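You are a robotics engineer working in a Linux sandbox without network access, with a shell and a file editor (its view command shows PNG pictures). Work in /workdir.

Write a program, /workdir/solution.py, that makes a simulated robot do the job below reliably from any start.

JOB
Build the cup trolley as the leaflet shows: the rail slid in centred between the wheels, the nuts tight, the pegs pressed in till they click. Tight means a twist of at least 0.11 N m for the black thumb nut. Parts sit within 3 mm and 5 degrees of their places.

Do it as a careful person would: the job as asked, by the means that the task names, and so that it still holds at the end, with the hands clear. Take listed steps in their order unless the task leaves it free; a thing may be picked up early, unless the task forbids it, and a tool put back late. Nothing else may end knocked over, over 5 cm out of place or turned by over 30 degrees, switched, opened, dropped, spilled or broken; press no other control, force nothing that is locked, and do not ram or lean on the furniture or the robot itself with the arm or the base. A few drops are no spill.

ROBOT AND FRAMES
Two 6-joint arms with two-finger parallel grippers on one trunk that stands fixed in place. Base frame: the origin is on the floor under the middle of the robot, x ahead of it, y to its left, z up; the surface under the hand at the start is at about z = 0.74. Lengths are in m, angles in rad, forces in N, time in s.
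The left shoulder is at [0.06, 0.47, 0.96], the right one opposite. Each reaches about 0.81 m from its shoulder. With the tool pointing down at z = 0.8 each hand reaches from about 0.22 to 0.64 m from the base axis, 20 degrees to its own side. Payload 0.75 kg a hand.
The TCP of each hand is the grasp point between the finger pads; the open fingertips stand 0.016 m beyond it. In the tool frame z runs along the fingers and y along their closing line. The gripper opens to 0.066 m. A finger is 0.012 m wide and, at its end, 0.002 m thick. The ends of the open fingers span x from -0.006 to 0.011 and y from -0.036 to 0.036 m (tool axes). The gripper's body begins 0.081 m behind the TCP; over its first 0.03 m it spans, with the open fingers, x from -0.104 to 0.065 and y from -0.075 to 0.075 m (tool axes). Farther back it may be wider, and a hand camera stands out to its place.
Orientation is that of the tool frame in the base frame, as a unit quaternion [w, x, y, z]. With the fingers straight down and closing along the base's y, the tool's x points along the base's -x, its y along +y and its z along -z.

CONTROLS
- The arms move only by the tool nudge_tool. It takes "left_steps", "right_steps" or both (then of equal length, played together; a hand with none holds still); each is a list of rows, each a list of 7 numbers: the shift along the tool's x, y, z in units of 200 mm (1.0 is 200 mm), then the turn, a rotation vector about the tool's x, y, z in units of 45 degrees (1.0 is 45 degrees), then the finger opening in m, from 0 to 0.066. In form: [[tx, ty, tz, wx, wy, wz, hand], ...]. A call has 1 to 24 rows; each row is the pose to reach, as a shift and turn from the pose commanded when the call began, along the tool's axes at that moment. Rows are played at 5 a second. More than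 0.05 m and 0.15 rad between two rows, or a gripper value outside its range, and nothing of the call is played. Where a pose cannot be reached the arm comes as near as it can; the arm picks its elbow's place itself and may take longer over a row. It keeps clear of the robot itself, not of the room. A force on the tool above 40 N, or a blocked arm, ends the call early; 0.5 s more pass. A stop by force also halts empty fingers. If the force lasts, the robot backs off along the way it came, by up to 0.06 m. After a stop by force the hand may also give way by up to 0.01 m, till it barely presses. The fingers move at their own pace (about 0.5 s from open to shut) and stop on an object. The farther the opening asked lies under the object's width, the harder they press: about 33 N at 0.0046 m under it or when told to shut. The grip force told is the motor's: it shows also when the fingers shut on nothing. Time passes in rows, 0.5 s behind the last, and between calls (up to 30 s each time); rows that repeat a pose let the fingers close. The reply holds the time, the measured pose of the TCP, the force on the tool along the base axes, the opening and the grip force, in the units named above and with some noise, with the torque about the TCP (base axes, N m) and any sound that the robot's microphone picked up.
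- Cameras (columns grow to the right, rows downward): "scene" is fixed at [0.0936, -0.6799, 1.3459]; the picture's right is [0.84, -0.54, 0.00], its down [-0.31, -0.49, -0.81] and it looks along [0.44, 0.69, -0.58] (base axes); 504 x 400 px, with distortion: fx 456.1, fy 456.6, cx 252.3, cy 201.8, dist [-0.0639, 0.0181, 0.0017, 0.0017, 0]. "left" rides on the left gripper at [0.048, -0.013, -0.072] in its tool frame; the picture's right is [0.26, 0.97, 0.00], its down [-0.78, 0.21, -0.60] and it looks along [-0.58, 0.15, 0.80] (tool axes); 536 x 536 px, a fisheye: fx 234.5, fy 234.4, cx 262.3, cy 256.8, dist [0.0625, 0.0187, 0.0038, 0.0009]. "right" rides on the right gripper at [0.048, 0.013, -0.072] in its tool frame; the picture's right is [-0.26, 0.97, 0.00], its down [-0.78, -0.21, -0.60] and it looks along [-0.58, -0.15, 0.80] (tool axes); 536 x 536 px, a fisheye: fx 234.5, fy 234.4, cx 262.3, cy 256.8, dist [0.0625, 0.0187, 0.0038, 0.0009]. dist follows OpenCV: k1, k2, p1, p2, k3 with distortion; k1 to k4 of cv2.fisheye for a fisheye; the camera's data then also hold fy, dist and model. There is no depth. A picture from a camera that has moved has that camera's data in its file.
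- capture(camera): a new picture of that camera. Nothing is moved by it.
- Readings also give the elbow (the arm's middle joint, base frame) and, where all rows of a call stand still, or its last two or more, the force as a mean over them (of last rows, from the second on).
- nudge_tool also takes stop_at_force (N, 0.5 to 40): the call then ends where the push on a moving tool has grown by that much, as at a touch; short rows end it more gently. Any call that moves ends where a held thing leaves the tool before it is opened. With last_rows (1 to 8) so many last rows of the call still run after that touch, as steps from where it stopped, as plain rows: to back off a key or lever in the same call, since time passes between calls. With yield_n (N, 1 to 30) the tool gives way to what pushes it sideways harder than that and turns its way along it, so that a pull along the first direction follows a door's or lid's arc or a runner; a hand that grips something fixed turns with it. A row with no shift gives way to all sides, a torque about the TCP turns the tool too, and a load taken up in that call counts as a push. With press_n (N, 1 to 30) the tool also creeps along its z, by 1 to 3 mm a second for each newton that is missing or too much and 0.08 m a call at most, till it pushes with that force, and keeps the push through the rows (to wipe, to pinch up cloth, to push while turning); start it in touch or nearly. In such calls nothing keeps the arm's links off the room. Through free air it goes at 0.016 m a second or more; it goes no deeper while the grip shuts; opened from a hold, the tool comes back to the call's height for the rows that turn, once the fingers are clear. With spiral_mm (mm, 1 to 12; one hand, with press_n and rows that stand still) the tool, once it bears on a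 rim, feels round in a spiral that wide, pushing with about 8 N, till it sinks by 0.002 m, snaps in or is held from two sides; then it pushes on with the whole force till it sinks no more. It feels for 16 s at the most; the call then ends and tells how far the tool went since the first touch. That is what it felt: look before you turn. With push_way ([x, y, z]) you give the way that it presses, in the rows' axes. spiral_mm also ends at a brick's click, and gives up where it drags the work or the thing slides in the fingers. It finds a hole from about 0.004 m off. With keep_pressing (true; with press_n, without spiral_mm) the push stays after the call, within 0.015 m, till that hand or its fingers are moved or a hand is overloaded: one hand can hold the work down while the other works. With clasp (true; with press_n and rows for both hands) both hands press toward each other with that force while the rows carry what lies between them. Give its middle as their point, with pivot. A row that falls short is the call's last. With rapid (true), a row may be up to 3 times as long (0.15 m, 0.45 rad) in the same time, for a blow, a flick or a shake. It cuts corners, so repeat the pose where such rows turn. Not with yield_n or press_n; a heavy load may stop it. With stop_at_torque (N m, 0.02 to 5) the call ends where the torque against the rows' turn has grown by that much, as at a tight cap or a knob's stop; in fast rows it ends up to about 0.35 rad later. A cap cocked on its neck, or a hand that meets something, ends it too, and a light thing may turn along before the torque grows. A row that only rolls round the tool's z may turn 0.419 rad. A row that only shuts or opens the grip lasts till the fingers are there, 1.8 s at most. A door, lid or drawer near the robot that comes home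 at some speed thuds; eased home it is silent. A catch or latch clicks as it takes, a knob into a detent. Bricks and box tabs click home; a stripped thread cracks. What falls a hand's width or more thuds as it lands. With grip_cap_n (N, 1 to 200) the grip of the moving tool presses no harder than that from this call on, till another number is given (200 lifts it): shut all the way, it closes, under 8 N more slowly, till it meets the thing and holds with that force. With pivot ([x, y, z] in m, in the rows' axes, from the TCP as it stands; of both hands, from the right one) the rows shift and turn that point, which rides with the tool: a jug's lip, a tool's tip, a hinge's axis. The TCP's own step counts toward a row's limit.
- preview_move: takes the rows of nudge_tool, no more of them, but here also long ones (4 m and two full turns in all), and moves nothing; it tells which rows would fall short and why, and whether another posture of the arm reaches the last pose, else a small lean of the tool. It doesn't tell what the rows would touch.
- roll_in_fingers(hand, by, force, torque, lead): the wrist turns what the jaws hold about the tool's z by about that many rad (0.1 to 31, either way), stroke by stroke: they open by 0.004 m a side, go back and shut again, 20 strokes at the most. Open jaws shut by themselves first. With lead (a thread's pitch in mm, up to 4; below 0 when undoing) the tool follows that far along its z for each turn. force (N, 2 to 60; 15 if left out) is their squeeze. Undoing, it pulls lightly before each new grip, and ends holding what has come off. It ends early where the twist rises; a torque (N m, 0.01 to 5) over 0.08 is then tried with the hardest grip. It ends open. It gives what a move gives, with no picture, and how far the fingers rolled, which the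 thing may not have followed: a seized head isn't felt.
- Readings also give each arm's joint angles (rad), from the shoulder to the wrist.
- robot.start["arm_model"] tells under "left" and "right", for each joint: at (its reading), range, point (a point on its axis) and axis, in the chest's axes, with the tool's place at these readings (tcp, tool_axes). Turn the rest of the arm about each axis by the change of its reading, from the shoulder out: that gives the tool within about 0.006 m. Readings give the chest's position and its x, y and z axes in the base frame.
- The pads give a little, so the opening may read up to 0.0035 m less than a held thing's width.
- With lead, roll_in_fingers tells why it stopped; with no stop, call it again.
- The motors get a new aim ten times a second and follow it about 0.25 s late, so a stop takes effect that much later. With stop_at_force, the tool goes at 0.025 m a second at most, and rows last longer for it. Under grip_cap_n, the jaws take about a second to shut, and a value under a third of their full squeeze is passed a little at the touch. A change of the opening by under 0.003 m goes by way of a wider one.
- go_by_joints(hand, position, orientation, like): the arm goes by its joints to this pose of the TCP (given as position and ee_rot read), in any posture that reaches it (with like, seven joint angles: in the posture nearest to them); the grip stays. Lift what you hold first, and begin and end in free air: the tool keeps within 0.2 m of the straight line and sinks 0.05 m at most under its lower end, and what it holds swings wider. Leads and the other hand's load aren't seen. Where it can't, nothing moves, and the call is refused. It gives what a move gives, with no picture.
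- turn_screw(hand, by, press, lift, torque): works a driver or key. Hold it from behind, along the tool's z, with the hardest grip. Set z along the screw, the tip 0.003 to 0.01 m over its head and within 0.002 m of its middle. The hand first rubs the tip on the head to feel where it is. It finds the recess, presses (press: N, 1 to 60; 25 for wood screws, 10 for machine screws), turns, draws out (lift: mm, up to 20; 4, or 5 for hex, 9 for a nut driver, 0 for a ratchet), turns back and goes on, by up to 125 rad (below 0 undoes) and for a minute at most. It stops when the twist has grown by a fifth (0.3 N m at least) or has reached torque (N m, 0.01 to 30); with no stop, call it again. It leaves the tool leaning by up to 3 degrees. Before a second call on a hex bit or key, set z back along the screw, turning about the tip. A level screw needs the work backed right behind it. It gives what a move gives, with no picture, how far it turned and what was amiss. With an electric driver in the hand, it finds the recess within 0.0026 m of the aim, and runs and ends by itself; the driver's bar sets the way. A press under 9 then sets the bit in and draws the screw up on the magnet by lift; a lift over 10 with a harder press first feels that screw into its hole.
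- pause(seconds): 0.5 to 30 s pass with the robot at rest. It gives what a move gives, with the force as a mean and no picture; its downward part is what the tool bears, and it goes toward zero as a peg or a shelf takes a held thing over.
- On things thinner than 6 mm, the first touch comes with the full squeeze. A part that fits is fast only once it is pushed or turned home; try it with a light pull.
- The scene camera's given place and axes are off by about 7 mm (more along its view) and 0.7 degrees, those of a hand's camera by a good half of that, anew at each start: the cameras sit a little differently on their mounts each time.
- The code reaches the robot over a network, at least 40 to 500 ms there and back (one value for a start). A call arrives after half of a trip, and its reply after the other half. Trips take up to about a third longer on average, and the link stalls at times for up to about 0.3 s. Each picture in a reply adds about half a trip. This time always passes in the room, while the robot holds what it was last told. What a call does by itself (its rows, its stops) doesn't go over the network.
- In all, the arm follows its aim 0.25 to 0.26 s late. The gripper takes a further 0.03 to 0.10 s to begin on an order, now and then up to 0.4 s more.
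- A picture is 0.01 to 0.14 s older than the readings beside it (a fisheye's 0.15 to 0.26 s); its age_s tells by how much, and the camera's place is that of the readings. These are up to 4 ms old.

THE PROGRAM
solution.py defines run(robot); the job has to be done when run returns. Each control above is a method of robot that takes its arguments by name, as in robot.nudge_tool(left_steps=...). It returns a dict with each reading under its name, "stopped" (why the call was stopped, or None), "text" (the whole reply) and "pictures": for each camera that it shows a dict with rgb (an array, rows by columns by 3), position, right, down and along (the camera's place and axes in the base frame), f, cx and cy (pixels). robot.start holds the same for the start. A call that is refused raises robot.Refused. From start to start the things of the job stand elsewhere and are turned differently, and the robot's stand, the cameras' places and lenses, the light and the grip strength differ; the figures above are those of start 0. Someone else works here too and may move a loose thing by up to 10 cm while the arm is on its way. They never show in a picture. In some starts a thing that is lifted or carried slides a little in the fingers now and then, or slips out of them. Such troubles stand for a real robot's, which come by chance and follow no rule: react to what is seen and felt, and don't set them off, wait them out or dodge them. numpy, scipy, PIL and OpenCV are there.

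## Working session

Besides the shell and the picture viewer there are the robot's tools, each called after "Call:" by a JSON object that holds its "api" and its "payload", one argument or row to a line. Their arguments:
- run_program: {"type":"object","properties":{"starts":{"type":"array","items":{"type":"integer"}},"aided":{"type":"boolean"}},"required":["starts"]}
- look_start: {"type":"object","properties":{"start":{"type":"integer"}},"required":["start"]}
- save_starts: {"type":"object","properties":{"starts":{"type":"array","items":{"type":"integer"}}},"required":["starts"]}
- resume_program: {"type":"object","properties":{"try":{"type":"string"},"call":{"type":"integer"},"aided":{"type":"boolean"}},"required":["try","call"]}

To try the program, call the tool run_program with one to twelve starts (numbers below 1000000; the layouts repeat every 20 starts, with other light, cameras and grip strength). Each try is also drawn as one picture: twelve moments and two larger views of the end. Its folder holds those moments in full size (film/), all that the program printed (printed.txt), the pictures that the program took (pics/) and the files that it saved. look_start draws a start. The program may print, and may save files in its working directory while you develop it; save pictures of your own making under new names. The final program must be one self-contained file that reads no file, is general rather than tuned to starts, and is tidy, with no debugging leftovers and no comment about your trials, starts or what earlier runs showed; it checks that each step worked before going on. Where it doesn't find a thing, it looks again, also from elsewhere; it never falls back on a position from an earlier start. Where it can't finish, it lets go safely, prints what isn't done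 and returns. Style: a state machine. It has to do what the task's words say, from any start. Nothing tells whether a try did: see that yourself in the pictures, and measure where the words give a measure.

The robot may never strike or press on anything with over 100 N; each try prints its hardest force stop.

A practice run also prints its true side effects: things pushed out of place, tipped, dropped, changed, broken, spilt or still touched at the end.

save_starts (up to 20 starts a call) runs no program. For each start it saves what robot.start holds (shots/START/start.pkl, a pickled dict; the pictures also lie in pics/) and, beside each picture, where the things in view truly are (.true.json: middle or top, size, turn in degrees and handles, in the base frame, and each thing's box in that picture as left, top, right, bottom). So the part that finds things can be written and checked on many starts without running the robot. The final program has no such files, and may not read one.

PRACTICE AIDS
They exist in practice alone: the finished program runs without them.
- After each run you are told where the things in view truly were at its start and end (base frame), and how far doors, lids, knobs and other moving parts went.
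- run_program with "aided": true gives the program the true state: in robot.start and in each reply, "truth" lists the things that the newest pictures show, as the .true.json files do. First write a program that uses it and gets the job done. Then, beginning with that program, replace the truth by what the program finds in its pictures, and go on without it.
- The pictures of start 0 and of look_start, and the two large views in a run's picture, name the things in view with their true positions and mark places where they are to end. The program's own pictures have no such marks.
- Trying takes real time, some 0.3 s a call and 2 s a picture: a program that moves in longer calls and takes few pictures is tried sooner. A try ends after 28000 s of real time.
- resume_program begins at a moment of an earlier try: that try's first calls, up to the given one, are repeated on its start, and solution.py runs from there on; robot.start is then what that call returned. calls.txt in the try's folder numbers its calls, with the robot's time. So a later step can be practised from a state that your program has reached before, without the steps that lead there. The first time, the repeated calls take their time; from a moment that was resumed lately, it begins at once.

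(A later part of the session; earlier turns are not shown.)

```bash
cd /workdir; wc -l src/*.py tools/*.py
```

```text
   128 src/cam.py
   127 src/det.py
   232 src/geo.py
   177 src/hands.py
   481 src/job.py
    81 src/kin.py
    41 src/kit.py
   184 src/motion.py
   240 src/plan.py
   174 src/survey.py
   213 src/world.py
    73 tools/ba.py
    85 tools/ba2.py
    22 tools/beam.py
    43 tools/cal1.py
    17 tools/cal2.py
    26 tools/cal3.py
    36 tools/cal4.py
    21 tools/cal5.py
    53 tools/cal6.py
    13 tools/chroma.py
    29 tools/comp.py
    66 tools/dbg.py
   116 tools/det_old.py
    26 tools/dettest.py
    43 tools/dev.py
    28 tools/du.py
    28 tools/dv.py
     8 tools/ed.py
    27 tools/fing.py
    63 tools/fing2.py
     9 tools/fr.py
    13 tools/fr2.py
    21 tools/fr3.py
    20 tools/fr4.py
    20 tools/fr5.py
    20 tools/held2.py
     8 tools/hold1.py
    26 tools/lag.py
    11 tools/lay.py
    21 tools/mont.py
    12 tools/path1.py
    17 tools/pl1.py
    20 tools/st1.py
     9 tools/st2.py
    18 tools/stat1.py
    31 tools/sv.py
    26 tools/sv2.py
    15 tools/sv3.py
    31 tools/tru1.py
    17 tools/tru2.py
    17 tools/tru3.py
   247 tools/vis_old.py
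    10 tools/z1.py
    13 tools/zm.py
    10 tools/zoom.py
  3563 total
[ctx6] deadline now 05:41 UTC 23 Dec
```

```bash
cd /workdir; cat src/geo.py src/kit.py src/cam.py
```

```text
from collections import namedtuple

import cv2
import numpy as np
from scipy.linalg import block_diag
from scipy.spatial import cKDTree
from scipy.spatial.transform import Rotation

MM = 1e-3
DEG = np.pi / 180
UP = np.array([0.0, 0.0, 1.0])
TABLE = 0.74


# ---------------------------------------------------------------- geometry

def spin(v):
    return cv2.Rodrigues(np.asarray(v, float))[0]


def turn_of(R):
    return Rotation.from_matrix(R).as_rotvec()


def rot_z(a):
    c, s = np.cos(a), np.sin(a)
    return np.array([[c, -s, 0], [s, c, 0], [0, 0, 1]])


def rot_y(a):
    c, s = np.cos(a), np.sin(a)
    return np.array([[c, 0, s], [0, 1, 0], [-s, 0, c]])


def frame(p=(0, 0, 0), R=None):
    T = np.eye(4)
    T[:3, 3] = p
    if R is not None:
        T[:3, :3] = R
    return T


def moved(x):
    """The motion by a shift and a rotation vector."""
    return frame(x[:3], spin(x[3:]))


def nudged(T, x):
    """A pose shifted, and turned about its own origin, in its parent's axes."""
    return frame(T[:3, 3] + x[:3], spin(x[3:]) @ T[:3, :3])


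def gap(A, B):
    """The shift and turn that take pose A to pose B, in their parent's axes."""
    return np.r_[B[:3, 3] - A[:3, 3], turn_of(B[:3, :3] @ A[:3, :3].T)]


def raised(T, dz):
    return frame(T[:3, 3] + dz * UP, T[:3, :3])


def on_table(x, y, yaw=0.0):
    return frame((x, y, TABLE), rot_z(yaw))


def yaw_of(T):
    return np.arctan2(T[1, 0], T[0, 0])


def inv(T):
    return frame(-T[:3, :3].T @ T[:3, 3], T[:3, :3].T)


def apply(T, P):
    return np.asarray(P) @ T[:3, :3].T + T[:3, 3]


def norm(v):
    return np.linalg.norm(v, axis=-1)


def unit(v):
    return v / np.maximum(norm(v), 1e-12)[..., None]


def wrapped(a, period=2 * np.pi):
    return (a + period / 2) % period - period / 2


def ramp(x, a, b):
    return np.clip((x - a) / (b - a), 0, 1)


def segment(p, q, n):
    """Points along a straight edge, and its direction at each."""
    s = (np.arange(n)[:, None] + 0.5) / max(n, 1)
    return p + s * (q - p), np.tile(unit(q - p), (n, 1))


def between(p, d, low, high):
    """Where lines p + t d enter and leave a range."""
    d = np.where(np.abs(d) < 1e-9, 1e-9, d)
    a, b = (low - p) / d, (high - p) / d
    return np.minimum(a, b), np.maximum(a, b)


# ---------------------------------------------------------------- solids

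SKIN = 0.2 * MM


class Round:
    """A turned solid: (radius, height) pairs from the bottom up, and circles drawn on it, in mm."""

    def __init__(self, profile, rims=()):
        self.profile = np.array(profile, float).reshape(-1, 2) * MM
        self.rims = np.array(rims, float).reshape(-1, 2) * MM

    @staticmethod
    def ring(r, z, step):
        a = np.linspace(0, 2 * np.pi, max(12, int(2 * np.pi * r / step)), endpoint=False)
        out = np.c_[np.cos(a), np.sin(a), 0 * a]
        return r * out + z * UP, np.c_[-out[:, 1], out[:, 0], 0 * a], out

    def edges(self, eye, step):
        found = [self.ring(r, z, step)[:2] for r, z in self.rims]
        if not len(self.profile):
            return found
        chain = np.r_[[[0, self.profile[0, 1]]], self.profile, [[0, self.profile[-1, 1]]]]
        way = unit(np.diff(chain, axis=0))
        for k, (r, z) in enumerate(self.profile):
            P, T, out = self.ring(r, z, step)
            front = [np.sum((w[1] * out - w[0] * UP) * (eye - P), 1) > 0 for w in way[k:k + 2]]
            found.append((P[front[0] != front[1]], T[front[0] != front[1]]))
        for (r0, z0), (r1, z1) in zip(self.profile, self.profile[1:]):
            c = (r0 + (r1 - r0) * (eye[2] - z0) / max(z1 - z0, 1e-9)) / max(norm(eye[:2]), 1e-9)
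            n = int(np.hypot(r1 - r0, z1 - z0) / step)
            if abs(c) < 1 and n:
                for a in np.arctan2(eye[1], eye[0]) + np.array([1, -1]) * np.arccos(c):
                    out = np.array([np.cos(a), np.sin(a), 0])
                    found.append(segment(r0 * out + z0 * UP, r1 * out + z1 * UP, n))
        return found

    def hides(self, P, D, skin):
        hit = np.zeros(len(P), bool)
        nearest = -np.sum(P[:, :2] * D[:, :2], 1) / np.maximum(np.sum(D[:, :2] ** 2, 1), 1e-12)
        for (r0, z0), (r1, z1) in zip(self.profile, self.profile[1:]):
            if z1 - z0 < 2 * SKIN:
                continue
            t0, t1 = between(P[:, 2], D[:, 2], z0 + SKIN, z1 - SKIN)
            t0, t1 = np.maximum(t0, 0), np.minimum(t1, 1)
            for t in (t0, t1, np.clip(nearest, t0, np.maximum(t0, t1))):
                r = r0 + (r1 - r0) * ramp(P[:, 2] + t * D[:, 2], z0, z1)
                hit |= (t0 < t1) & (norm(P[:, :2] + t[:, None] * D[:, :2]) < r - skin)
        return hit

    def distance(self, P):
        """How far points lie beside or above the solid."""
        near = np.full(P.shape[:-1], np.inf)
        for (r0, z0), (r1, z1) in zip(self.profile, self.profile[1:]):
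            near = np.minimum(near, np.maximum(norm(P[..., :2]) - max(r0, r1), P[..., 2] - z1))
        return near


class Slab:
    """A plate with rounded corners, in mm."""

    def __init__(self, length, width, corner, bottom, top):
        self.half = np.array([length, width]) * MM / 2
        self.corner, self.z = corner * MM, (bottom * MM, top * MM)

    def edges(self, eye, step):
        inner = self.half - self.corner
        P, out = [], []
        for k, (sx, sy) in enumerate(((1, 1), (-1, 1), (-1, -1), (1, -1))):
            n = int(self.corner * np.pi / 2 / step)
            a = (k + (np.arange(n) + 0.5) / max(n, 1)) * np.pi / 2
            arc = np.c_[np.cos(a), np.sin(a)]
            side = np.array([-np.sin(k * np.pi / 2), np.cos(k * np.pi / 2)])
            p, q = inner * (sx, sy), inner * ((-sx, sy) if k % 2 == 0 else (sx, -sy))
            line = segment(p, q, int(norm(q - p) / step))[0]
            P += [p + self.corner * arc, line + self.corner * side]
            out += [arc, np.tile(side, (len(line), 1))]
        P, out = np.vstack(P), np.vstack(out)
        front = np.sum(out * (eye[:2] - P), 1) > 0
        T = np.c_[-out[:, 1], out[:, 0], 0 * front]
        found = []
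        for z, face in ((self.z[0], eye[2] < self.z[0]), (self.z[1], eye[2] > self.z[1])):
            keep = front != face
            found.append((np.c_[P[keep], np.full(keep.sum(), z)], T[keep]))
        return found

    def hides(self, P, D, skin):
        hit = np.zeros(len(P), bool)
        for cut in ((self.corner * 0.6, 0), (0, self.corner * 0.6)):
            high = np.r_[self.half - cut - skin, self.z[1] - SKIN]
            low = np.r_[cut - self.half + skin, self.z[0] + SKIN]
            t0, t1 = between(P, D, low, high)
            hit |= np.maximum(t0.max(1), 0) < np.minimum(t1.min(1), 1)
        return hit

    def distance(self, P):
        """How far points lie beside or above the solid."""
        beside = np.abs(P[..., :2]) - self.half
        return np.maximum(norm(np.maximum(beside, 0)) + np.minimum(beside.max(-1), 0), P[..., 2] - self.z[1])


class Shape:
    """Solids, each at its own place."""

    def __init__(self, *solids):
        self.solids = [s if isinstance(s, tuple) else (s, np.eye(4)) for s in solids]

    def joined(self, other, place):
        return Shape(*self.solids, *[(s, place @ T) for s, T in other.solids])

    def hides(self, P, eye, skin=SKIN):
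        hit = np.zeros(len(P), bool)
        for solid, T in self.solids:
            hit |= solid.hides(apply(inv(T), P), (eye - P) @ T[:3, :3], skin)
        return hit

    def distance(self, P):
        return np.min([solid.distance(apply(inv(T), P)) for solid, T in self.solids], 0)

    def contour(self, eye, step):
        """The edges that an eye sees, as points and tangents."""
        found = [(apply(T, P), D @ T[:3, :3].T) for solid, T in self.solids
                 for P, D in solid.edges(apply(inv(T), eye), step)]
        P, D = (np.vstack([edge[k] for edge in found]) for k in (0, 1))
        keep = ~self.hides(P, eye)
        return P[keep], D[keep]
from geo import *


# ---------------------------------------------------------------- the kit

STUDS = MM * np.array([(56, 26, 0), (56, -26, 0), (-56, 26, 0), (-56, -26, 0)])
PEG_HOLES = MM * np.array([(0, 41, 0), (35.5, -20.5, 0), (-35.5, -20.5, 0)])
PEG_ROW = MM * np.array([-32, 0, 32])


def make_shapes(g):
    stud = [Round([(g['ar'], g['pt']), (g['ar'], g['ah'] - 0.7), (g['ar'] - 0.7, g['ah'])]),
            Round([(g['tr'], g['ah']), (g['tr'], g['th'] - g['tc']), (g['tr'] - g['tc'], g['th'])])]
    studs = STUDS / (56, 26, 1) * (g['sx'], g['sy'], 1)
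    holes = MM * np.array([(0, g['p0'], 0), (g['p1x'], g['p1y'], 0), (-g['p1x'], g['p1y'], 0)])
    return {
        "plate": Shape(Slab(g['pl'], g['pw'], g['pc'], g['pb'], g['pt']), *[(s, frame(p)) for p in studs for s in stud]),
        "spacer": Shape(Round([(g['sr'], g['s0']), (g['sr'], g['sh'])], [(g['sb'], g['sh']), (g['sr'], g['sh'])])),
        "spacer top": Shape(Round([], [(g['sb'], g['sh']), (g['sr'], g['sh'])])),
        "wheel": Shape(Round([(g['wr2'], 16 - g['wz']), (g['wr'], 8 - g['wf']), (g['wr'], 8 + g['wf']), (g['wr2'], g['wz'])]),
                       Round([(g['hub'], g['wz']), (g['hub'], g['hz'])], [(g['wb'], g['hz'])])),
        "rail": Shape(Slab(g['rl'], g['rw'], 0, g['rb'], g['rt'])),
        "deck": Shape(Slab(g['dl'], g['dw'], g['dc'], g['db'], g['dt']),
                      Round([(g['br'], g['dt']), (g['br'], g['bh'] - 1), (g['br'] - 1, g['bh'])]),
                      *[(Round([], [(g['hr'], g['dt'])]), frame(p)) for p in studs],
                      *[(Round([], [(g['pr'], g['dt'])]), frame(p)) for p in holes]),
        "nut": Shape(Round([(g['nr'] - 1, g['nb']), (g['nr'], g['nb'] + 1), (g['nr'], g['nh'] - 1), (g['nr'] - 1, g['nh'])], [(g['nw'], g['nh'])])),
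        "pad": Shape(Round([(g['cr'], g['cb']), (g['cr'], g['ch'])])),
        "holder": Shape(Slab(g['ol'], g['ow'], g['oc'], 0, g['ot'])),
        "peg": Shape(Round([(g['gr'], g['gb']), (g['gr'], g['gh'] - g['gc']), (g['gt'], g['gh'])], [(g['gt'], g['gh'])])),
    }


G = dict(pl=150.05, pw=84.04, pc=8.56, pb=4.25, pt=11.2, sx=56, sy=26, ar=4.94, ah=37, tr=2.93, th=55.75, tc=0.85, sr=8.45, sb=5.3, sh=8.3, s0=0,
         wr=18, wr2=13.3, wf=1.7, wz=14.65, hub=10.8, hz=15.75, wb=5.43, rl=219.9, rw=18.95, rb=0, rt=20.15,
         dl=150.5, dw=102, dc=9.4, db=2, dt=10.8, br=19.8, bh=23.7, hr=3.5, pr=3.3, p0=41, p1x=35.5, p1y=-20.5,
         nr=9.87, nb=2.3, nh=13.4, nw=3.2, cr=27.8, cb=0, ch=16.65, ol=99, ow=38.1, oc=3.5, ot=14.8, gr=5.9, gb=15, gh=60, gc=1.85, gt=4.4)
SHAPES = make_shapes(G)
SEAT = {"spacer": 12, "wheel": 21, "rail": 19, "deck": 38, "nut": 50, "pad": 50, "peg": 35}
COUNT = {"plate": 1, "spacer": 4, "wheel": 4, "rail": 1, "deck": 1, "nut": 4, "pad": 1, "holder": 1, "peg": 3}
WEIGHTS = {"rail": 1.0, "deck": 1.5}
from kit import *


# ---------------------------------------------------------------- pictures

SIDE = {"left": 1, "right": -1}
OPEN = 0.066

FINGER_EDGES = MM * np.array([
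    [[-0.60, -0.07, 15.64], [-25.41, 6.70, -53.14]], [[9.10, 0.09, 15.52], [-0.60, -0.07, 15.64]],
    [[9.12, 2.57, 14.94], [18.41, 22.00, -31.09]], [[2.95, 1.86, -1.55], [-16.00, 6.98, -54.48]],
    [[2.94, 2.08, -3.18], [11.09, 6.18, -44.78]], [[-18.08, 7.64, -59.06], [-18.10, 7.64, -70.94]]])
FINGER_HULLS = [
    MM * np.array([[-0.6, 0, 15.6], [9.1, 0, 15.6], [9.1, 2.6, 15], [-0.6, 2.6, 15], [20, 25, -38.5],
                   [20, 4.7, -38.5], [-25.4, 6.7, -53], [-25.4, 9, -53], [-23, 7.5, -59], [20, 25, -59]]),
    MM * np.array([[x, y, z] for y in (5.5, 25) for x, z in (
        (20, -38.5), (24.5, -41), (27.5, -45.5), (27.5, -52), (20.5, -71), (-18, -71))])]
SLIDE_HULL = MM * np.array([[x, y, z] for x in (-40, 21) for y in (-60, 60) for z in (-71, -85)])


def both_fingers(P, opening):
    return [(P + [0, opening / 2, 0]) * [1, s, 1] for s in (-1, 1)]


def nominal_mount(hand):
    """Where a hand's camera is meant to sit in the tool frame."""
    s = -SIDE[hand]
    axes = [[-0.2566 * s, -0.7766, -0.5755], [0.9665, -0.2062 * s, -0.1526 * s], [0, -0.5954, 0.8034]]
    return frame([0.0485, 0.0129 * s, -0.0722], Rotation.from_matrix(axes).as_matrix())


class View:
    """A hand camera's picture, with its fisheye lens and its pose."""

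    def __init__(self, picture):
        self.rgb = np.asarray(picture["rgb"])[..., :3].astype(np.float32)
        self.focal = np.array([picture["f"], picture.get("fy", picture["f"])])
        self.centre = np.array([picture["cx"], picture["cy"]])
        self.dist = np.array(picture["dist"], float)
        axes = np.array([picture["right"], picture["down"], picture["along"]]).T
        self.pose = frame(picture["position"], Rotation.from_matrix(axes).as_matrix())
        smooth = cv2.GaussianBlur(self.rgb, (0, 0), 0.6)
        self.slope = [cv2.Scharr(smooth, cv2.CV_32F, *d) / 32 for d in ((1, 0), (0, 1))]
        self.clear = np.ones(self.rgb.shape[:2], np.uint8)

    def lens(self, C):
        """Pixels of points given in the camera's frame."""
        k, r = self.dist, np.maximum(np.hypot(C[..., 0], C[..., 1]), 1e-12)
        a = np.arctan2(r, C[..., 2])
        b = np.minimum(a * a, 2.5)
        scale = a * (1 + b * (k[0] + b * (k[1] + b * (k[2] + b * k[3])))) / r
        return C[..., :2] * scale[..., None] * self.focal + self.centre

    def pixels(self, P):
        return self.lens(apply(inv(self.pose), P))

    def project(self, seen, P, T):
        """Pixels and normals of edge points, whose frame the camera sees at a given pose."""
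        px = self.lens(apply(seen, P))
        along = unit(self.lens(apply(seen, P + 1e-4 * T)) - px)
        return px, np.c_[-along[:, 1], along[:, 0]]

    def pull(self, P, normal):
        """How far pixels move along their normals when points move along the base axes."""
        px = self.pixels(P)
        return np.stack([np.sum((self.pixels(P + d) - px) * normal, 1) for d in 1e-5 * np.eye(3)], 1) / 1e-5

    @staticmethod
    def sample(image, px):
        shape, flat = np.shape(px)[:-1], np.asarray(px, np.float32).reshape(-1, 2)
        padded = np.r_[flat, np.zeros((256 - len(flat) % 256, 2), np.float32)]
        out = cv2.remap(image, padded.reshape(-1, 256, 2), None, cv2.INTER_LINEAR)
        return out.reshape((-1,) + image.shape[2:])[:len(flat)].reshape(shape + image.shape[2:])

    def shows(self, px):
        return self.sample(self.clear, px) > 0

    def contrast(self, px, normal):
        """How fast the colour changes across an edge."""
        g = self.sample(self.slope[0], px) * normal[..., :1] + self.sample(self.slope[1], px) * normal[..., 1:]
        return np.sqrt(np.mean(g * g, -1))

    def edge_offsets(self, px, normal, reach):
        """How far along its normal each point finds an edge, and how strong that is."""
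        s = np.arange(-reach - 0.5, reach + 0.51, 0.5)
        c = self.contrast(px[:, None] + s[:, None] * normal[:, None], normal[:, None])
        peak = (c[:, 1:-1] >= c[:, :-2]) & (c[:, 1:-1] >= c[:, 2:])
        k = 1 + np.argmax(peak * c[:, 1:-1] * np.exp(-(s[1:-1] / reach) ** 2), 1)
        a, b, d = (c[np.arange(len(c)), k + i] for i in (-1, 0, 1))
        return s[k] + np.clip(0.25 * (a - d) / np.minimum(a - 2 * b + d, -1e-6), -0.5, 0.5), b * peak.any(1)

    def mask_hand(self, mount, opening):
        """Marks which pixels look past the hand."""
        clear = np.zeros(self.rgb.shape[:2], np.uint8)
        cv2.circle(clear, tuple(int(c) for c in self.centre), 293, 1, -1)
        for hull in [h for piece in FINGER_HULLS for h in both_fingers(piece, opening)] + [SLIDE_HULL]:
            C = apply(inv(mount), hull)
            C[:, 2] = np.maximum(C[:, 2], MM)
            C = unit(C[cv2.convexHull((C[:, :2] / C[:, 2:]).astype(np.float32), returnPoints=False)[:, 0]])
            rim = np.vstack([segment(p, q, 40)[0] for p, q in zip(C, np.roll(C, -1, 0))])
            cv2.fillPoly(clear, [np.round(self.lens(rim)).astype(np.int32)], 0)
        self.clear = cv2.erode(clear, cv2.getStructuringElement(cv2.MORPH_ELLIPSE, (7, 7)), borderValue=0)


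def fit_mount(views, nominal):
    """The camera's true place on the hand, from the outlines of the open fingers."""
    lines = [segment(p + 0.05 * (q - p), q - 0.15 * (q - p), 6 + int(norm(q - p) / (3 * MM)))
             for edges in both_fingers(FINGER_EDGES, OPEN) for p, q in edges]
    P, T = (np.vstack([line[k] for line in lines]) for k in (0, 1))

    def project(x):
        return views[0].project(inv(nominal @ moved(x)), P, T)

    side = np.arange(-7.5, 7.6, 0.75)
    shifts = MM * np.stack(np.meshgrid(side, side, np.arange(-18, 18.1, 1.5)), -1).reshape(-1, 3)
    px, normal = views[0].lens(apply(inv(nominal), P) - shifts[:, None]), project(np.zeros(6))[1]
    x = np.r_[shifts[np.argmax(sum(np.sqrt(view.contrast(px, normal)).sum(1) for view in views))], 0, 0, 0]
    prior = np.diag(1 / np.array([2 * MM, 2 * MM, 4.7 * MM] + [0.25 * DEG] * 3) ** 2)
    for reach in (6, 5, 4, 3, 2, 2, 2):
        px, normal = project(x)
        J = np.array([np.sum((project(x + d)[0] - px) * normal, 1) for d in 1e-5 * np.eye(6)]).T / 1e-5
        H, b = prior.copy(), -prior @ x
        for view in views:
            offset, strength = view.edge_offsets(px, normal, reach)
            w = 3 * np.minimum(strength / 8, 1) ** 2 / (1 + (4 * offset / reach) ** 2) / len(views)
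            H, b = H + J.T @ (w[:, None] * J), b + J.T @ (w * offset)
        x = x + np.linalg.solve(H, b)
    return nominal @ moved(x)
```

```bash
cd /workdir; cat src/kin.py src/world.py src/motion.py
```

```text
from det import *


# ---------------------------------------------------------------- arm geometry

UPPER_ARM, FOREARM, HAND = np.array([0.05955, 0, 0.3]), 0.3, 0.1998
DOWN = np.diag([-1.0, 1.0, -1.0])
LIMITS = DEG * np.array([(-170, -100, 26, -170, 5, -170), (170, 68, 170, 170, 120, 170)])


def shoulder(hand):
    return np.array([0.06, 0.47 * SIDE[hand], 0.96])


def forward(hand, q):
    """The tool's pose for waist, shoulder, elbow, forearm roll, wrist pitch and twist."""
    waist = rot_z(q[0])
    fore = waist @ rot_y(q[1] + q[2])
    R = fore @ rot_z(q[3]) @ rot_y(q[4]) @ rot_z(q[5])
    return frame(shoulder(hand) + waist @ rot_y(q[1]) @ UPPER_ARM + fore[:, 2] * FOREARM + R[:, 2] * HAND, R)


def wrist(hand, T):
    return T[:3, 3] - T[:3, 2] * HAND - shoulder(hand)


def inverse(hand, T):
    """The joint angles for a pose of the tool, or for the nearest one that the arm reaches."""
    w, upper, lean = wrist(hand, T), norm(UPPER_ARM), np.arctan2(UPPER_ARM[0], UPPER_ARM[2])
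    bend = np.arccos(np.clip((w @ w - upper ** 2 - FOREARM ** 2) / (2 * upper * FOREARM), -1, 1))
    lift = np.arctan2(norm(w[:2]), w[2]) - np.arctan2(FOREARM * np.sin(bend), upper + FOREARM * np.cos(bend))
    waist = np.arctan2(w[1], w[0])
    M = (rot_z(waist) @ rot_y(lift + bend)).T @ T[:3, :3]
    return np.array([waist, lift - lean, bend + lean, np.arctan2(M[1, 2], M[0, 2]),
                     np.arccos(np.clip(M[2, 2], -1, 1)), np.arctan2(M[2, 1], -M[2, 0])])


def jacobian(hand, q):
    T = forward(hand, q)
    return np.array([gap(T, forward(hand, q + d)) for d in 1e-6 * np.eye(6)]).T / 1e-6


def pointing(p, heading, tilt=0.0):
    """A pose with the fingers down, or tilted from there toward a heading."""
    return frame(p, rot_z(heading) @ rot_y(-tilt) @ DOWN)


def bearing(hand, p):
    d = np.asarray(p)[:2] - shoulder(hand)[:2]
    return np.arctan2(d[1], d[0])


class Calibration:
    """How an arm's true joints and camera differ from what it reads."""

    def __init__(self, hand):
        self.hand, self.mount = hand, nominal_mount(hand)
        self.errors, self.slip = np.zeros(8), np.zeros(6)

    def prior(self):
        middle = (0.42, 0.15 * SIDE[self.hand], 0.85)
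        q = inverse(self.hand, pointing(middle, bearing(self.hand, middle)))
        J = jacobian(self.hand, q)[:3] @ self.effects(q)
        spread = np.array([2.0, 2.0, 2.0, 3.0, 3.0, 2.2, 0.4, 0.8]) * DEG
        return np.linalg.inv(np.diag(spread ** -2) + J.T @ J / (5 * MM) ** 2)

    def effects(self, q):
        """Joint changes per error: six offsets, and the sag of shoulder and elbow under their load."""
        fore = np.sin(q[1] + q[2])
        sag = np.zeros((6, 2))
        sag[1, 0], sag[2, 1] = np.sin(q[1] + 0.2) + 0.6 * fore - 1.2, fore - 1
        return np.c_[np.eye(6), sag]

    def tool(self, q, slip=None):
        """The true pose of the tool at a reading of the joints."""
        return nudged(forward(self.hand, q + self.effects(q) @ self.errors), self.slip if slip is None else slip)

    def reading(self, T):
        """What the joints read when the tool is truly at a pose."""
        q = inverse(self.hand, nudged(T, -self.slip))
        return q - self.effects(q) @ self.errors
from kin import *


# ---------------------------------------------------------------- what is known of the table

SLIP = np.array([0.7 * MM] * 3 + [0.15 * DEG] * 3)
LOOSE = np.array([0.03, 0.03, 0.3])


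class Part:
    """A thing of the kit, or several that are joined."""

    def __init__(self, kind, pose):
        self.kind, self.pose, self.shape = kind, pose, SHAPES[kind]
        self.joined = []
        self.radius = 0.125 if kind in ("plate", "deck", "rail") else 0.06 if kind in ("holder", "peg") else 0.03

    @property
    def xy(self):
        return self.pose[:2, 3]

    def join(self, kind, place):
        self.joined.append((kind, place))
        self.shape = self.shape.joined(SHAPES[kind], place)

    def take_off(self, kind):
        """Takes the last joined part of a kind off again; gives its place."""
        joined, self.joined, self.shape = self.joined, [], SHAPES[self.kind]
        last = joined.pop(max(k for k, (other, _) in enumerate(joined) if other == kind))
        for other in joined:
            self.join(*other)
        return last[1]

    def state(self):
        return np.r_[self.xy, yaw_of(self.pose)]

    def distance(self, P):
        return self.shape.distance(apply(inv(self.pose), P))

    def covers(self, mark, view):
        """Whether a mark of a view lies on this part."""
        eye, spot = apply(inv(self.pose), [view.pose[:3, 3], mark.pose()[:3, 3] + mark.P[0, 2] * UP])
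        return self.shape.hides((eye + (spot - eye) * eye[2] / (eye[2] - spot[2]))[None], eye, -3 * MM)[0]


class Outline:
    """The edge points of a part that a view shows."""

    def __init__(self, view, part, others=(), spacing=2.5):
        self.view, self.part = view, part
        eye = view.pose[:3, 3]
        step = spacing * norm(part.pose[:3, 3] - eye) / view.focal[0]
        P, T = part.shape.contour(apply(inv(part.pose), eye), step)
        W = apply(part.pose, P)
        keep = view.shows(view.pixels(W))
        for other in others:
            if other is not part and keep.any() and self.may_hide(other, W[keep], eye):
                back = inv(other.pose)
                keep[keep] = ~other.shape.hides(apply(back, W[keep]), apply(back, eye), -0.5 * MM)
        self.P, self.T = P[keep], T[keep]

    @staticmethod
    def may_hide(other, W, eye):
        return norm(np.cross(unit(W - eye), other.pose[:3, 3] - eye)).min() < other.radius + 0.01

    def project(self):
        return self.view.project(inv(self.view.pose) @ self.part.pose, self.P, self.T)

    def measure(self, reach):
        """World points, their normals in the picture, the edges' offsets from them, and weights."""
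        px, normal = self.project()
        offset, strength = self.view.edge_offsets(px, normal, reach)
        w = 4 * ramp(strength, 1.5, 9) / (1 + (3 * offset / reach) ** 2) ** 2 * min(1, np.sqrt(30 / len(px)))
        return apply(self.part.pose, self.P), normal, offset, w

    def search(self, shift, turn):
        """The part's pose, within a shift and a turn on the table, that puts most points on edges."""
        view, pose, best = self.view, self.part.pose, (-1, None)
        side = np.linspace(-shift, shift, 21)
        shifts = np.stack(np.meshgrid(side, side, [0]), -1).reshape(-1, 1, 3)
        every = slice(None, None, 1 + len(self.P) // 120)
        for a in np.linspace(-turn, turn, 1 + 2 * int(turn / DEG)):
            seen = inv(view.pose) @ pose @ frame(R=rot_z(a))
            normal = view.project(seen, self.P[every], self.T[every])[1]
            px = view.lens(apply(seen, self.P[every]) + shifts @ view.pose[:3, :3])
            score = np.mean(np.sqrt(np.minimum(view.contrast(px, normal), 10)) * view.shows(px), 1)
            if score.max() > best[0]:
                best = (score.max(), nudged(pose, np.r_[shifts[score.argmax(), 0], 0, 0, a]))
        return best[1]

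    def support(self):
        """The share of the points that lie on an edge."""
        if not len(self.P):
            return 0.0
        offset, strength = self.view.edge_offsets(*self.project(), 2)
        return float(np.mean(ramp(strength, 1.5, 4) * ramp(np.abs(offset), 1.4, 0.7)))


def fit_alone(view, part, others, pivot, spread, reaches):
    """Fits one part's whole pose to a view; spread tells, in a frame on the part, how far it may have moved."""
    axes = block_diag(pivot[:3, :3], pivot[:3, :3])
    known = axes @ np.diag(np.asarray(spread, float) ** -2) @ axes.T
    start, fixed = pivot, inv(pivot) @ part.pose
    for reach in reaches:
        outline = Outline(view, part, others)
        if len(outline.P) < 8:
            return 0.0
        W, normal, offset, w = outline.measure(reach)
        g = view.pull(W, normal)
        J = np.c_[g, np.cross(W - pivot[:3, 3], g)]
        pivot = nudged(pivot, np.linalg.solve(known + J.T @ (w[:, None] * J), J.T @ (w * offset) - known @ gap(start, pivot)))
        part.pose = pivot @ fixed
    return Outline(view, part, others).support()


class Mark:
    """Where a view's colours showed a part."""

    def __init__(self, view, kind, score, pose):
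        self.view, self.kind, self.score, self.part = view, kind, score, None
        size, height, turns = LOOKS[kind]
        self.P = MM * np.array([(x * size[0] / 3, 0, height) for x in ((-1, 1) if turns else (0,))])
        self.rays = unit(apply(inv(view.pose) @ pose, self.P))

    def pose(self):
        """The part's place by the view's present pose."""
        eye, D = self.view.pose[:3, 3], self.rays @ self.view.pose[:3, :3].T
        W = eye + D * ((TABLE + self.P[0, 2] - eye[2]) / D[:, 2:])
        return on_table(*W.mean(0)[:2], np.arctan2(*(W[-1] - W[0])[1::-1]))

    def measure(self, reach):
        W, px = apply(self.part.pose, self.P), self.view.lens(self.rays)
        miss = min((px[::way] - self.view.pixels(W) for way in (1, -1)), key=np.linalg.norm)
        w = (0.1 if len(W) > 1 else 1.0) / (1 + (norm(miss) / reach) ** 2)
        return np.repeat(W, 2, 0), np.tile(np.eye(2), (len(W), 1)), miss.ravel(), np.repeat(w, 2)


class World:
    """The parts on the table and both arms' errors, estimated together from the pictures."""

    def __init__(self):
        self.arms = {hand: Calibration(hand) for hand in SIDE}
        self.parts = []
        self.cov = block_diag(*[arm.prior() for arm in self.arms.values()])
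        self.mean, self.fitted = self.state(), None

    def state(self):
        return np.concatenate([arm.errors for arm in self.arms.values()] + [part.state() for part in self.parts])

    def slot(self, part):
        return 16 + 3 * self.parts.index(part) + np.arange(3)

    def of_kind(self, kind):
        return [part for part in self.parts if part.kind == kind]

    def add(self, part, spread=LOOSE):
        """Puts a part on the map at its present pose, or anew if it is there already."""
        if part in self.parts:
            self.remove(part)
        self.parts.append(part)
        self.mean, self.cov = np.r_[self.mean, part.state()], block_diag(self.cov, np.diag(np.square(spread)))
        return part

    def remove(self, part):
        keep = np.delete(np.arange(len(self.mean)), self.slot(part))
        self.mean, self.cov = self.mean[keep], self.cov[np.ix_(keep, keep)]
        self.parts.remove(part)

    def locate(self, view):
        arm = self.arms[view.hand]
        view.tool = arm.tool(view.q, view.slip)
        view.pose = view.tool @ arm.mount

    def solve(self, views, clues, reaches):
        """Fits arms, parts and the views' own small errors to marks or outlines."""
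        n, known = len(self.mean), np.linalg.inv(self.cov)
        prior = block_diag(known, *[np.diag(SLIP ** -2)] * len(views))
        joints = [jacobian(v.hand, v.q) @ self.arms[v.hand].effects(v.q) for v in views]
        for reach in reaches:
            drift = self.state() - self.mean
            drift[18::3] = wrapped(drift[18::3])
            H, b = prior.copy(), -prior @ np.concatenate([drift] + [view.slip for view in views])
            for clue in clues:
                view, part, k = clue.view, clue.part, views.index(clue.view)
                W, normal, offset, w = clue.measure(reach)
                g = view.pull(W, normal)
                by_tool = -np.c_[g, np.cross(W - view.tool[:3, 3], g)]
                J = np.c_[by_tool @ joints[k], g[:, :2], np.cross(W - part.pose[:3, 3], g)[:, 2], by_tool]
                at = np.r_[8 * list(SIDE).index(view.hand) + np.arange(8), self.slot(part), n + 6 * k + np.arange(6)]
                H[np.ix_(at, at)] += J.T @ (w[:, None] * J)
                b[at] += J.T @ (w * offset)
            x = np.linalg.solve(H, b)
            for arm, step in zip(self.arms.values(), x[:16].reshape(2, 8)):
                arm.errors = arm.errors + step
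            for part, step in zip(self.parts, x[16:n].reshape(-1, 3)):
                part.pose = nudged(part.pose, np.r_[step[:2], 0, 0, 0, step[2]])
            for view, step in zip(views, x[n:].reshape(-1, 6)):
                view.slip = view.slip + step
                self.locate(view)
            self.fitted = H

    def commit(self):
        """Takes the last fit as what is known from now on."""
        n = len(self.mean)
        wander = np.r_[np.full(16, 0.01 * DEG), np.tile([0.05 * MM, 0.05 * MM, 0.03 * DEG], len(self.parts))]
        self.mean, self.cov = self.state(), np.linalg.inv(self.fitted)[:n, :n] + np.diag(wander ** 2)

    def outlines(self, view, held=()):
        """The outlines of all parts that a view shows well enough."""
        eye = view.pose[:3, 3]
        near = [part for part in self.parts if norm(part.pose[:3, 3] - eye) < 0.45]
        found = [Outline(view, part, self.parts + list(held)) for part in near]
        return [outline for outline in found if len(outline.P) >= 8]
from survey import *


# ---------------------------------------------------------------- moving the arms

GIVE = 1e-3 * np.array([3, 5.6, 2.3, 8, 4.5, 70])  # of each joint, in rad for a N m


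class Trouble(Exception):
    """A step that didn't work out, but may be tried again."""


def line(A, B, step=0.03, turn=0.12):
    """Poses on the straight way from A to B, without A."""
    d = gap(A, B)
    n = int(max(1, np.ceil(norm(d[:3]) / step), np.ceil(norm(d[3:]) / turn)))
    return [nudged(A, d * k / n) for k in range(1, n + 1)]


def twisted(poses, point, angle):
    """The same poses, turned to and fro about the upright through a point."""
    swings = angle * np.sin(np.linspace(0, np.pi * max(1, round(len(poses) / 4)), len(poses) + 1)[1:])
    return [frame(point) @ frame(R=rot_z(swing)) @ frame(-point) @ T for T, swing in zip(poses, swings)]


def wiggled(T, radius):
    """Poses that lead the fingertips, from the wrist, round a widening spiral about a pose and back to it."""
    sizes, back = np.r_[np.linspace(0.25, 1, 13), np.ones(6), 0.6, 0.3, 0] * radius / HAND, frame((0, 0, -HAND))
    return [T @ back @ frame(R=spin((size * np.cos(k), size * np.sin(k), 0))) @ inv(back) for k, size in enumerate(sizes)]


class Arm:
    """One arm: what it reads, what it was last told, and what it holds."""

    def __init__(self, hand, calibration, reply):
        self.hand, self.calibration = hand, calibration
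        self.read(reply)
        self.aim, self.exact, self.opening = self.q.copy(), False, OPEN
        self.learnt = np.zeros((2, 6))
        self.held, self.grip, self.grasp = None, None, None

    def read(self, reply):
        w, x, y, z = reply[self.hand + "_ee_rot"]
        self.q = inverse(self.hand, frame(reply[self.hand + "_position"], Rotation.from_quat([x, y, z, w]).as_matrix()))
        self.width = reply[self.hand + "_grip_width"]
        self.twist = -np.dot(reply[self.hand + "_moment"], forward(self.hand, self.q)[:3, 2])
        self.joints = list(reply[self.hand + "_joint angles"])

    @property
    def tool(self):
        return self.calibration.tool(self.q)

    def lags(self, q):
        """How far each joint reads from its command while it turns forward, and backward."""
        fore = FOREARM * np.sin(q[1] + q[2])
        out = norm(UPPER_ARM) * np.sin(q[1] + 0.2) + fore
        lags = np.array([[-2.5, 4, -2, -2.5, -3, -2], [2.5, 28 + 16 * ramp(out, 0.25, 0.58), 12, 2.5, 3, 2]])
        lags[:, 1:3] += WEIGHTS.get(self.held and self.held.kind, 0) * np.array([[4, 3], [10, 7]]) * (out, fore)
        ahead, back = 1e-3 * lags + self.learnt
        return (ahead + back) / 2 + np.outer((-0.5, 0.5), np.maximum(back - ahead, 2e-3))

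    def commands(self, readings):
        """Joint commands that lead through these readings in spite of friction, and each joint's last way."""
        last, way, out = self.q.copy(), np.zeros(6), []
        for q in readings:
            moving = np.abs(q - last) > 7e-4
            way[moving], last[moving] = np.sign(q - last)[moving], q[moving]
            ahead, back = self.lags(q)
            out.append(last - (ahead + back) / 2 - way * (ahead - back) / 2)
        return out, way

    def learn(self, q, way):
        """Corrects the lags by how far the joints came to rest from a reading that was meant."""
        miss = np.clip(self.q - q, -0.012, 0.012)
        self.learnt += 0.5 * miss * np.array([way > 0, way < 0])

    def rows(self, commands):
        """The rows of nudge_tool for joint commands."""
        back = inv(forward(self.hand, self.aim))
        steps = [back @ forward(self.hand, command) for command in commands]
        return [[float(v) for v in np.r_[T[:3, 3] / 0.2, turn_of(T[:3, :3]) / (45 * DEG), self.opening]] for T in steps]


class Body:
    """The robot: both arms and their cameras."""

    def __init__(self, robot, world):
        self.robot, self.world = robot, world
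        self.arms = {hand: Arm(hand, world.arms[hand], robot.start) for hand in SIDE}
        self.reply, self.sounds = None, []

    def call(self, control, **arguments):
        try:
            self.reply = getattr(self.robot, control)(**arguments)
        except self.robot.Refused as refusal:
            raise Trouble(f"a move was refused ({refusal})")
        self.sounds += [text for text in self.reply["text"].splitlines() if text.startswith("heard")]
        for arm in self.arms.values():
            arm.read(self.reply)
        return self.reply

    def lose_track(self, arm):
        """After a call that moved the command by itself, that is taken to lie where the arm rests."""
        arm.aim, arm.exact = arm.q - arm.lags(arm.q).mean(0), False

    def retrack(self, arm):
        """Sets the command to a known pose near the present one; needs free air."""
        if not arm.exact:
            aim = arm.q - arm.lags(arm.q).mean(0)
            T = forward(arm.hand, aim)
            x, y, z, w = Rotation.from_matrix(T[:3, :3]).as_quat().tolist()
            self.call("go_by_joints", hand=arm.hand, position=T[:3, 3].tolist(), orientation=[w, x, y, z], like=arm.joints)
            arm.aim, arm.exact = aim, True

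    def send(self, arm, commands, **options):
        """Plays joint commands; steps that are too long for a row are split."""
        fine, ahead = [arm.aim], list(np.clip(commands, *LIMITS))
        while ahead:
            d = gap(forward(arm.hand, fine[-1]), forward(arm.hand, ahead[0]))
            if norm(d[:3]) > 0.047 or norm(d[3:]) > 0.142 or np.abs(ahead[0] - fine[-1]).max() > 0.3:
                ahead.insert(0, (fine[-1] + ahead[0]) / 2)
            else:
                fine.append(ahead.pop(0))
        for k in range(1, len(fine), 24):
            batch = fine[k:k + 24]
            self.call("nudge_tool", **{arm.hand + "_steps": arm.rows(batch)}, **options)
            arm.aim = batch[-1]
            if self.reply["stopped"]:
                self.lose_track(arm)
                return False
        return True

    def press(self, arm, poses, forces):
        """Leads the tool through true poses while it pushes straight down with a force, or one for each."""
        readings = [arm.calibration.reading(T) for T in poses]
        per_newton = -GIVE * jacobian(arm.hand, readings[-1])[2]
        commands = list(arm.commands(readings)[0] + np.outer(forces, per_newton))
        return self.send(arm, commands + commands[-1:])

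    def follow(self, arm, poses, rest=2, free=True, **options):
        """Leads the tool through true poses, and leaves the joints without strain so that they don't creep."""
        readings = [arm.calibration.reading(T) for T in poses]
        commands, way = arm.commands(readings)
        last = readings[-1]
        done = self.send(arm, commands + commands[-1:] * rest + [last - arm.lags(last).mean(0)] * (rest > 0), **options)
        if done and free and np.abs(arm.q - last).max() > 0.04:
            print("   lost track", (arm.q - last) / MM)  # dev
            self.lose_track(arm)
        elif done and free and rest:
            arm.learn(last, way)
        return done

    def go(self, arm, T, step=0.03, **options):
        return self.follow(arm, line(arm.tool, T, step), **options)

    def reach(self, arm, T, within=0.5 * MM, tries=4):
        """Corrects the tool's place till the readings agree with a pose."""
        for _ in range(tries):
            miss = gap(arm.tool, T)
            if norm(miss[:2]) < within and abs(miss[2]) < 3 * within and norm(miss[3:]) < 0.8 * DEG:
                break
            self.go(arm, T)

    def roll(self, arm, angle, step=0.4, rest=2, **options):
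        """Turns the last joint alone to an angle."""
        turns = np.linspace(0, angle - arm.aim[5], int(abs(angle - arm.aim[5]) / step) + 2)[1:]
        rows = [[0, 0, 0, 0, 0, float(turn / (45 * DEG)), arm.opening] for turn in turns]
        self.call("nudge_tool", **{arm.hand + "_steps": rows + rows[-1:] * rest}, **options)
        arm.aim = np.r_[arm.aim[:5], angle]
        if self.reply["stopped"]:
            self.lose_track(arm)

    def grip(self, arm, opening, rows=1, **options):
        arm.opening = float(np.clip(opening, 0, OPEN))
        return self.send(arm, [arm.aim] * rows, **options)

    def snap(self, arm):
        """A picture from the hand's camera, placed by the arm's calibration."""
        view = View(self.robot.capture(camera=arm.hand)["pictures"][arm.hand])
        view.hand, view.slip, view.opening = arm.hand, np.zeros(6), arm.width
        arm.q = view.q = inverse(arm.hand, view.pose @ inv(nominal_mount(arm.hand)))
        view.mask_hand(arm.calibration.mount, arm.width)
        self.world.locate(view)
        return view
```

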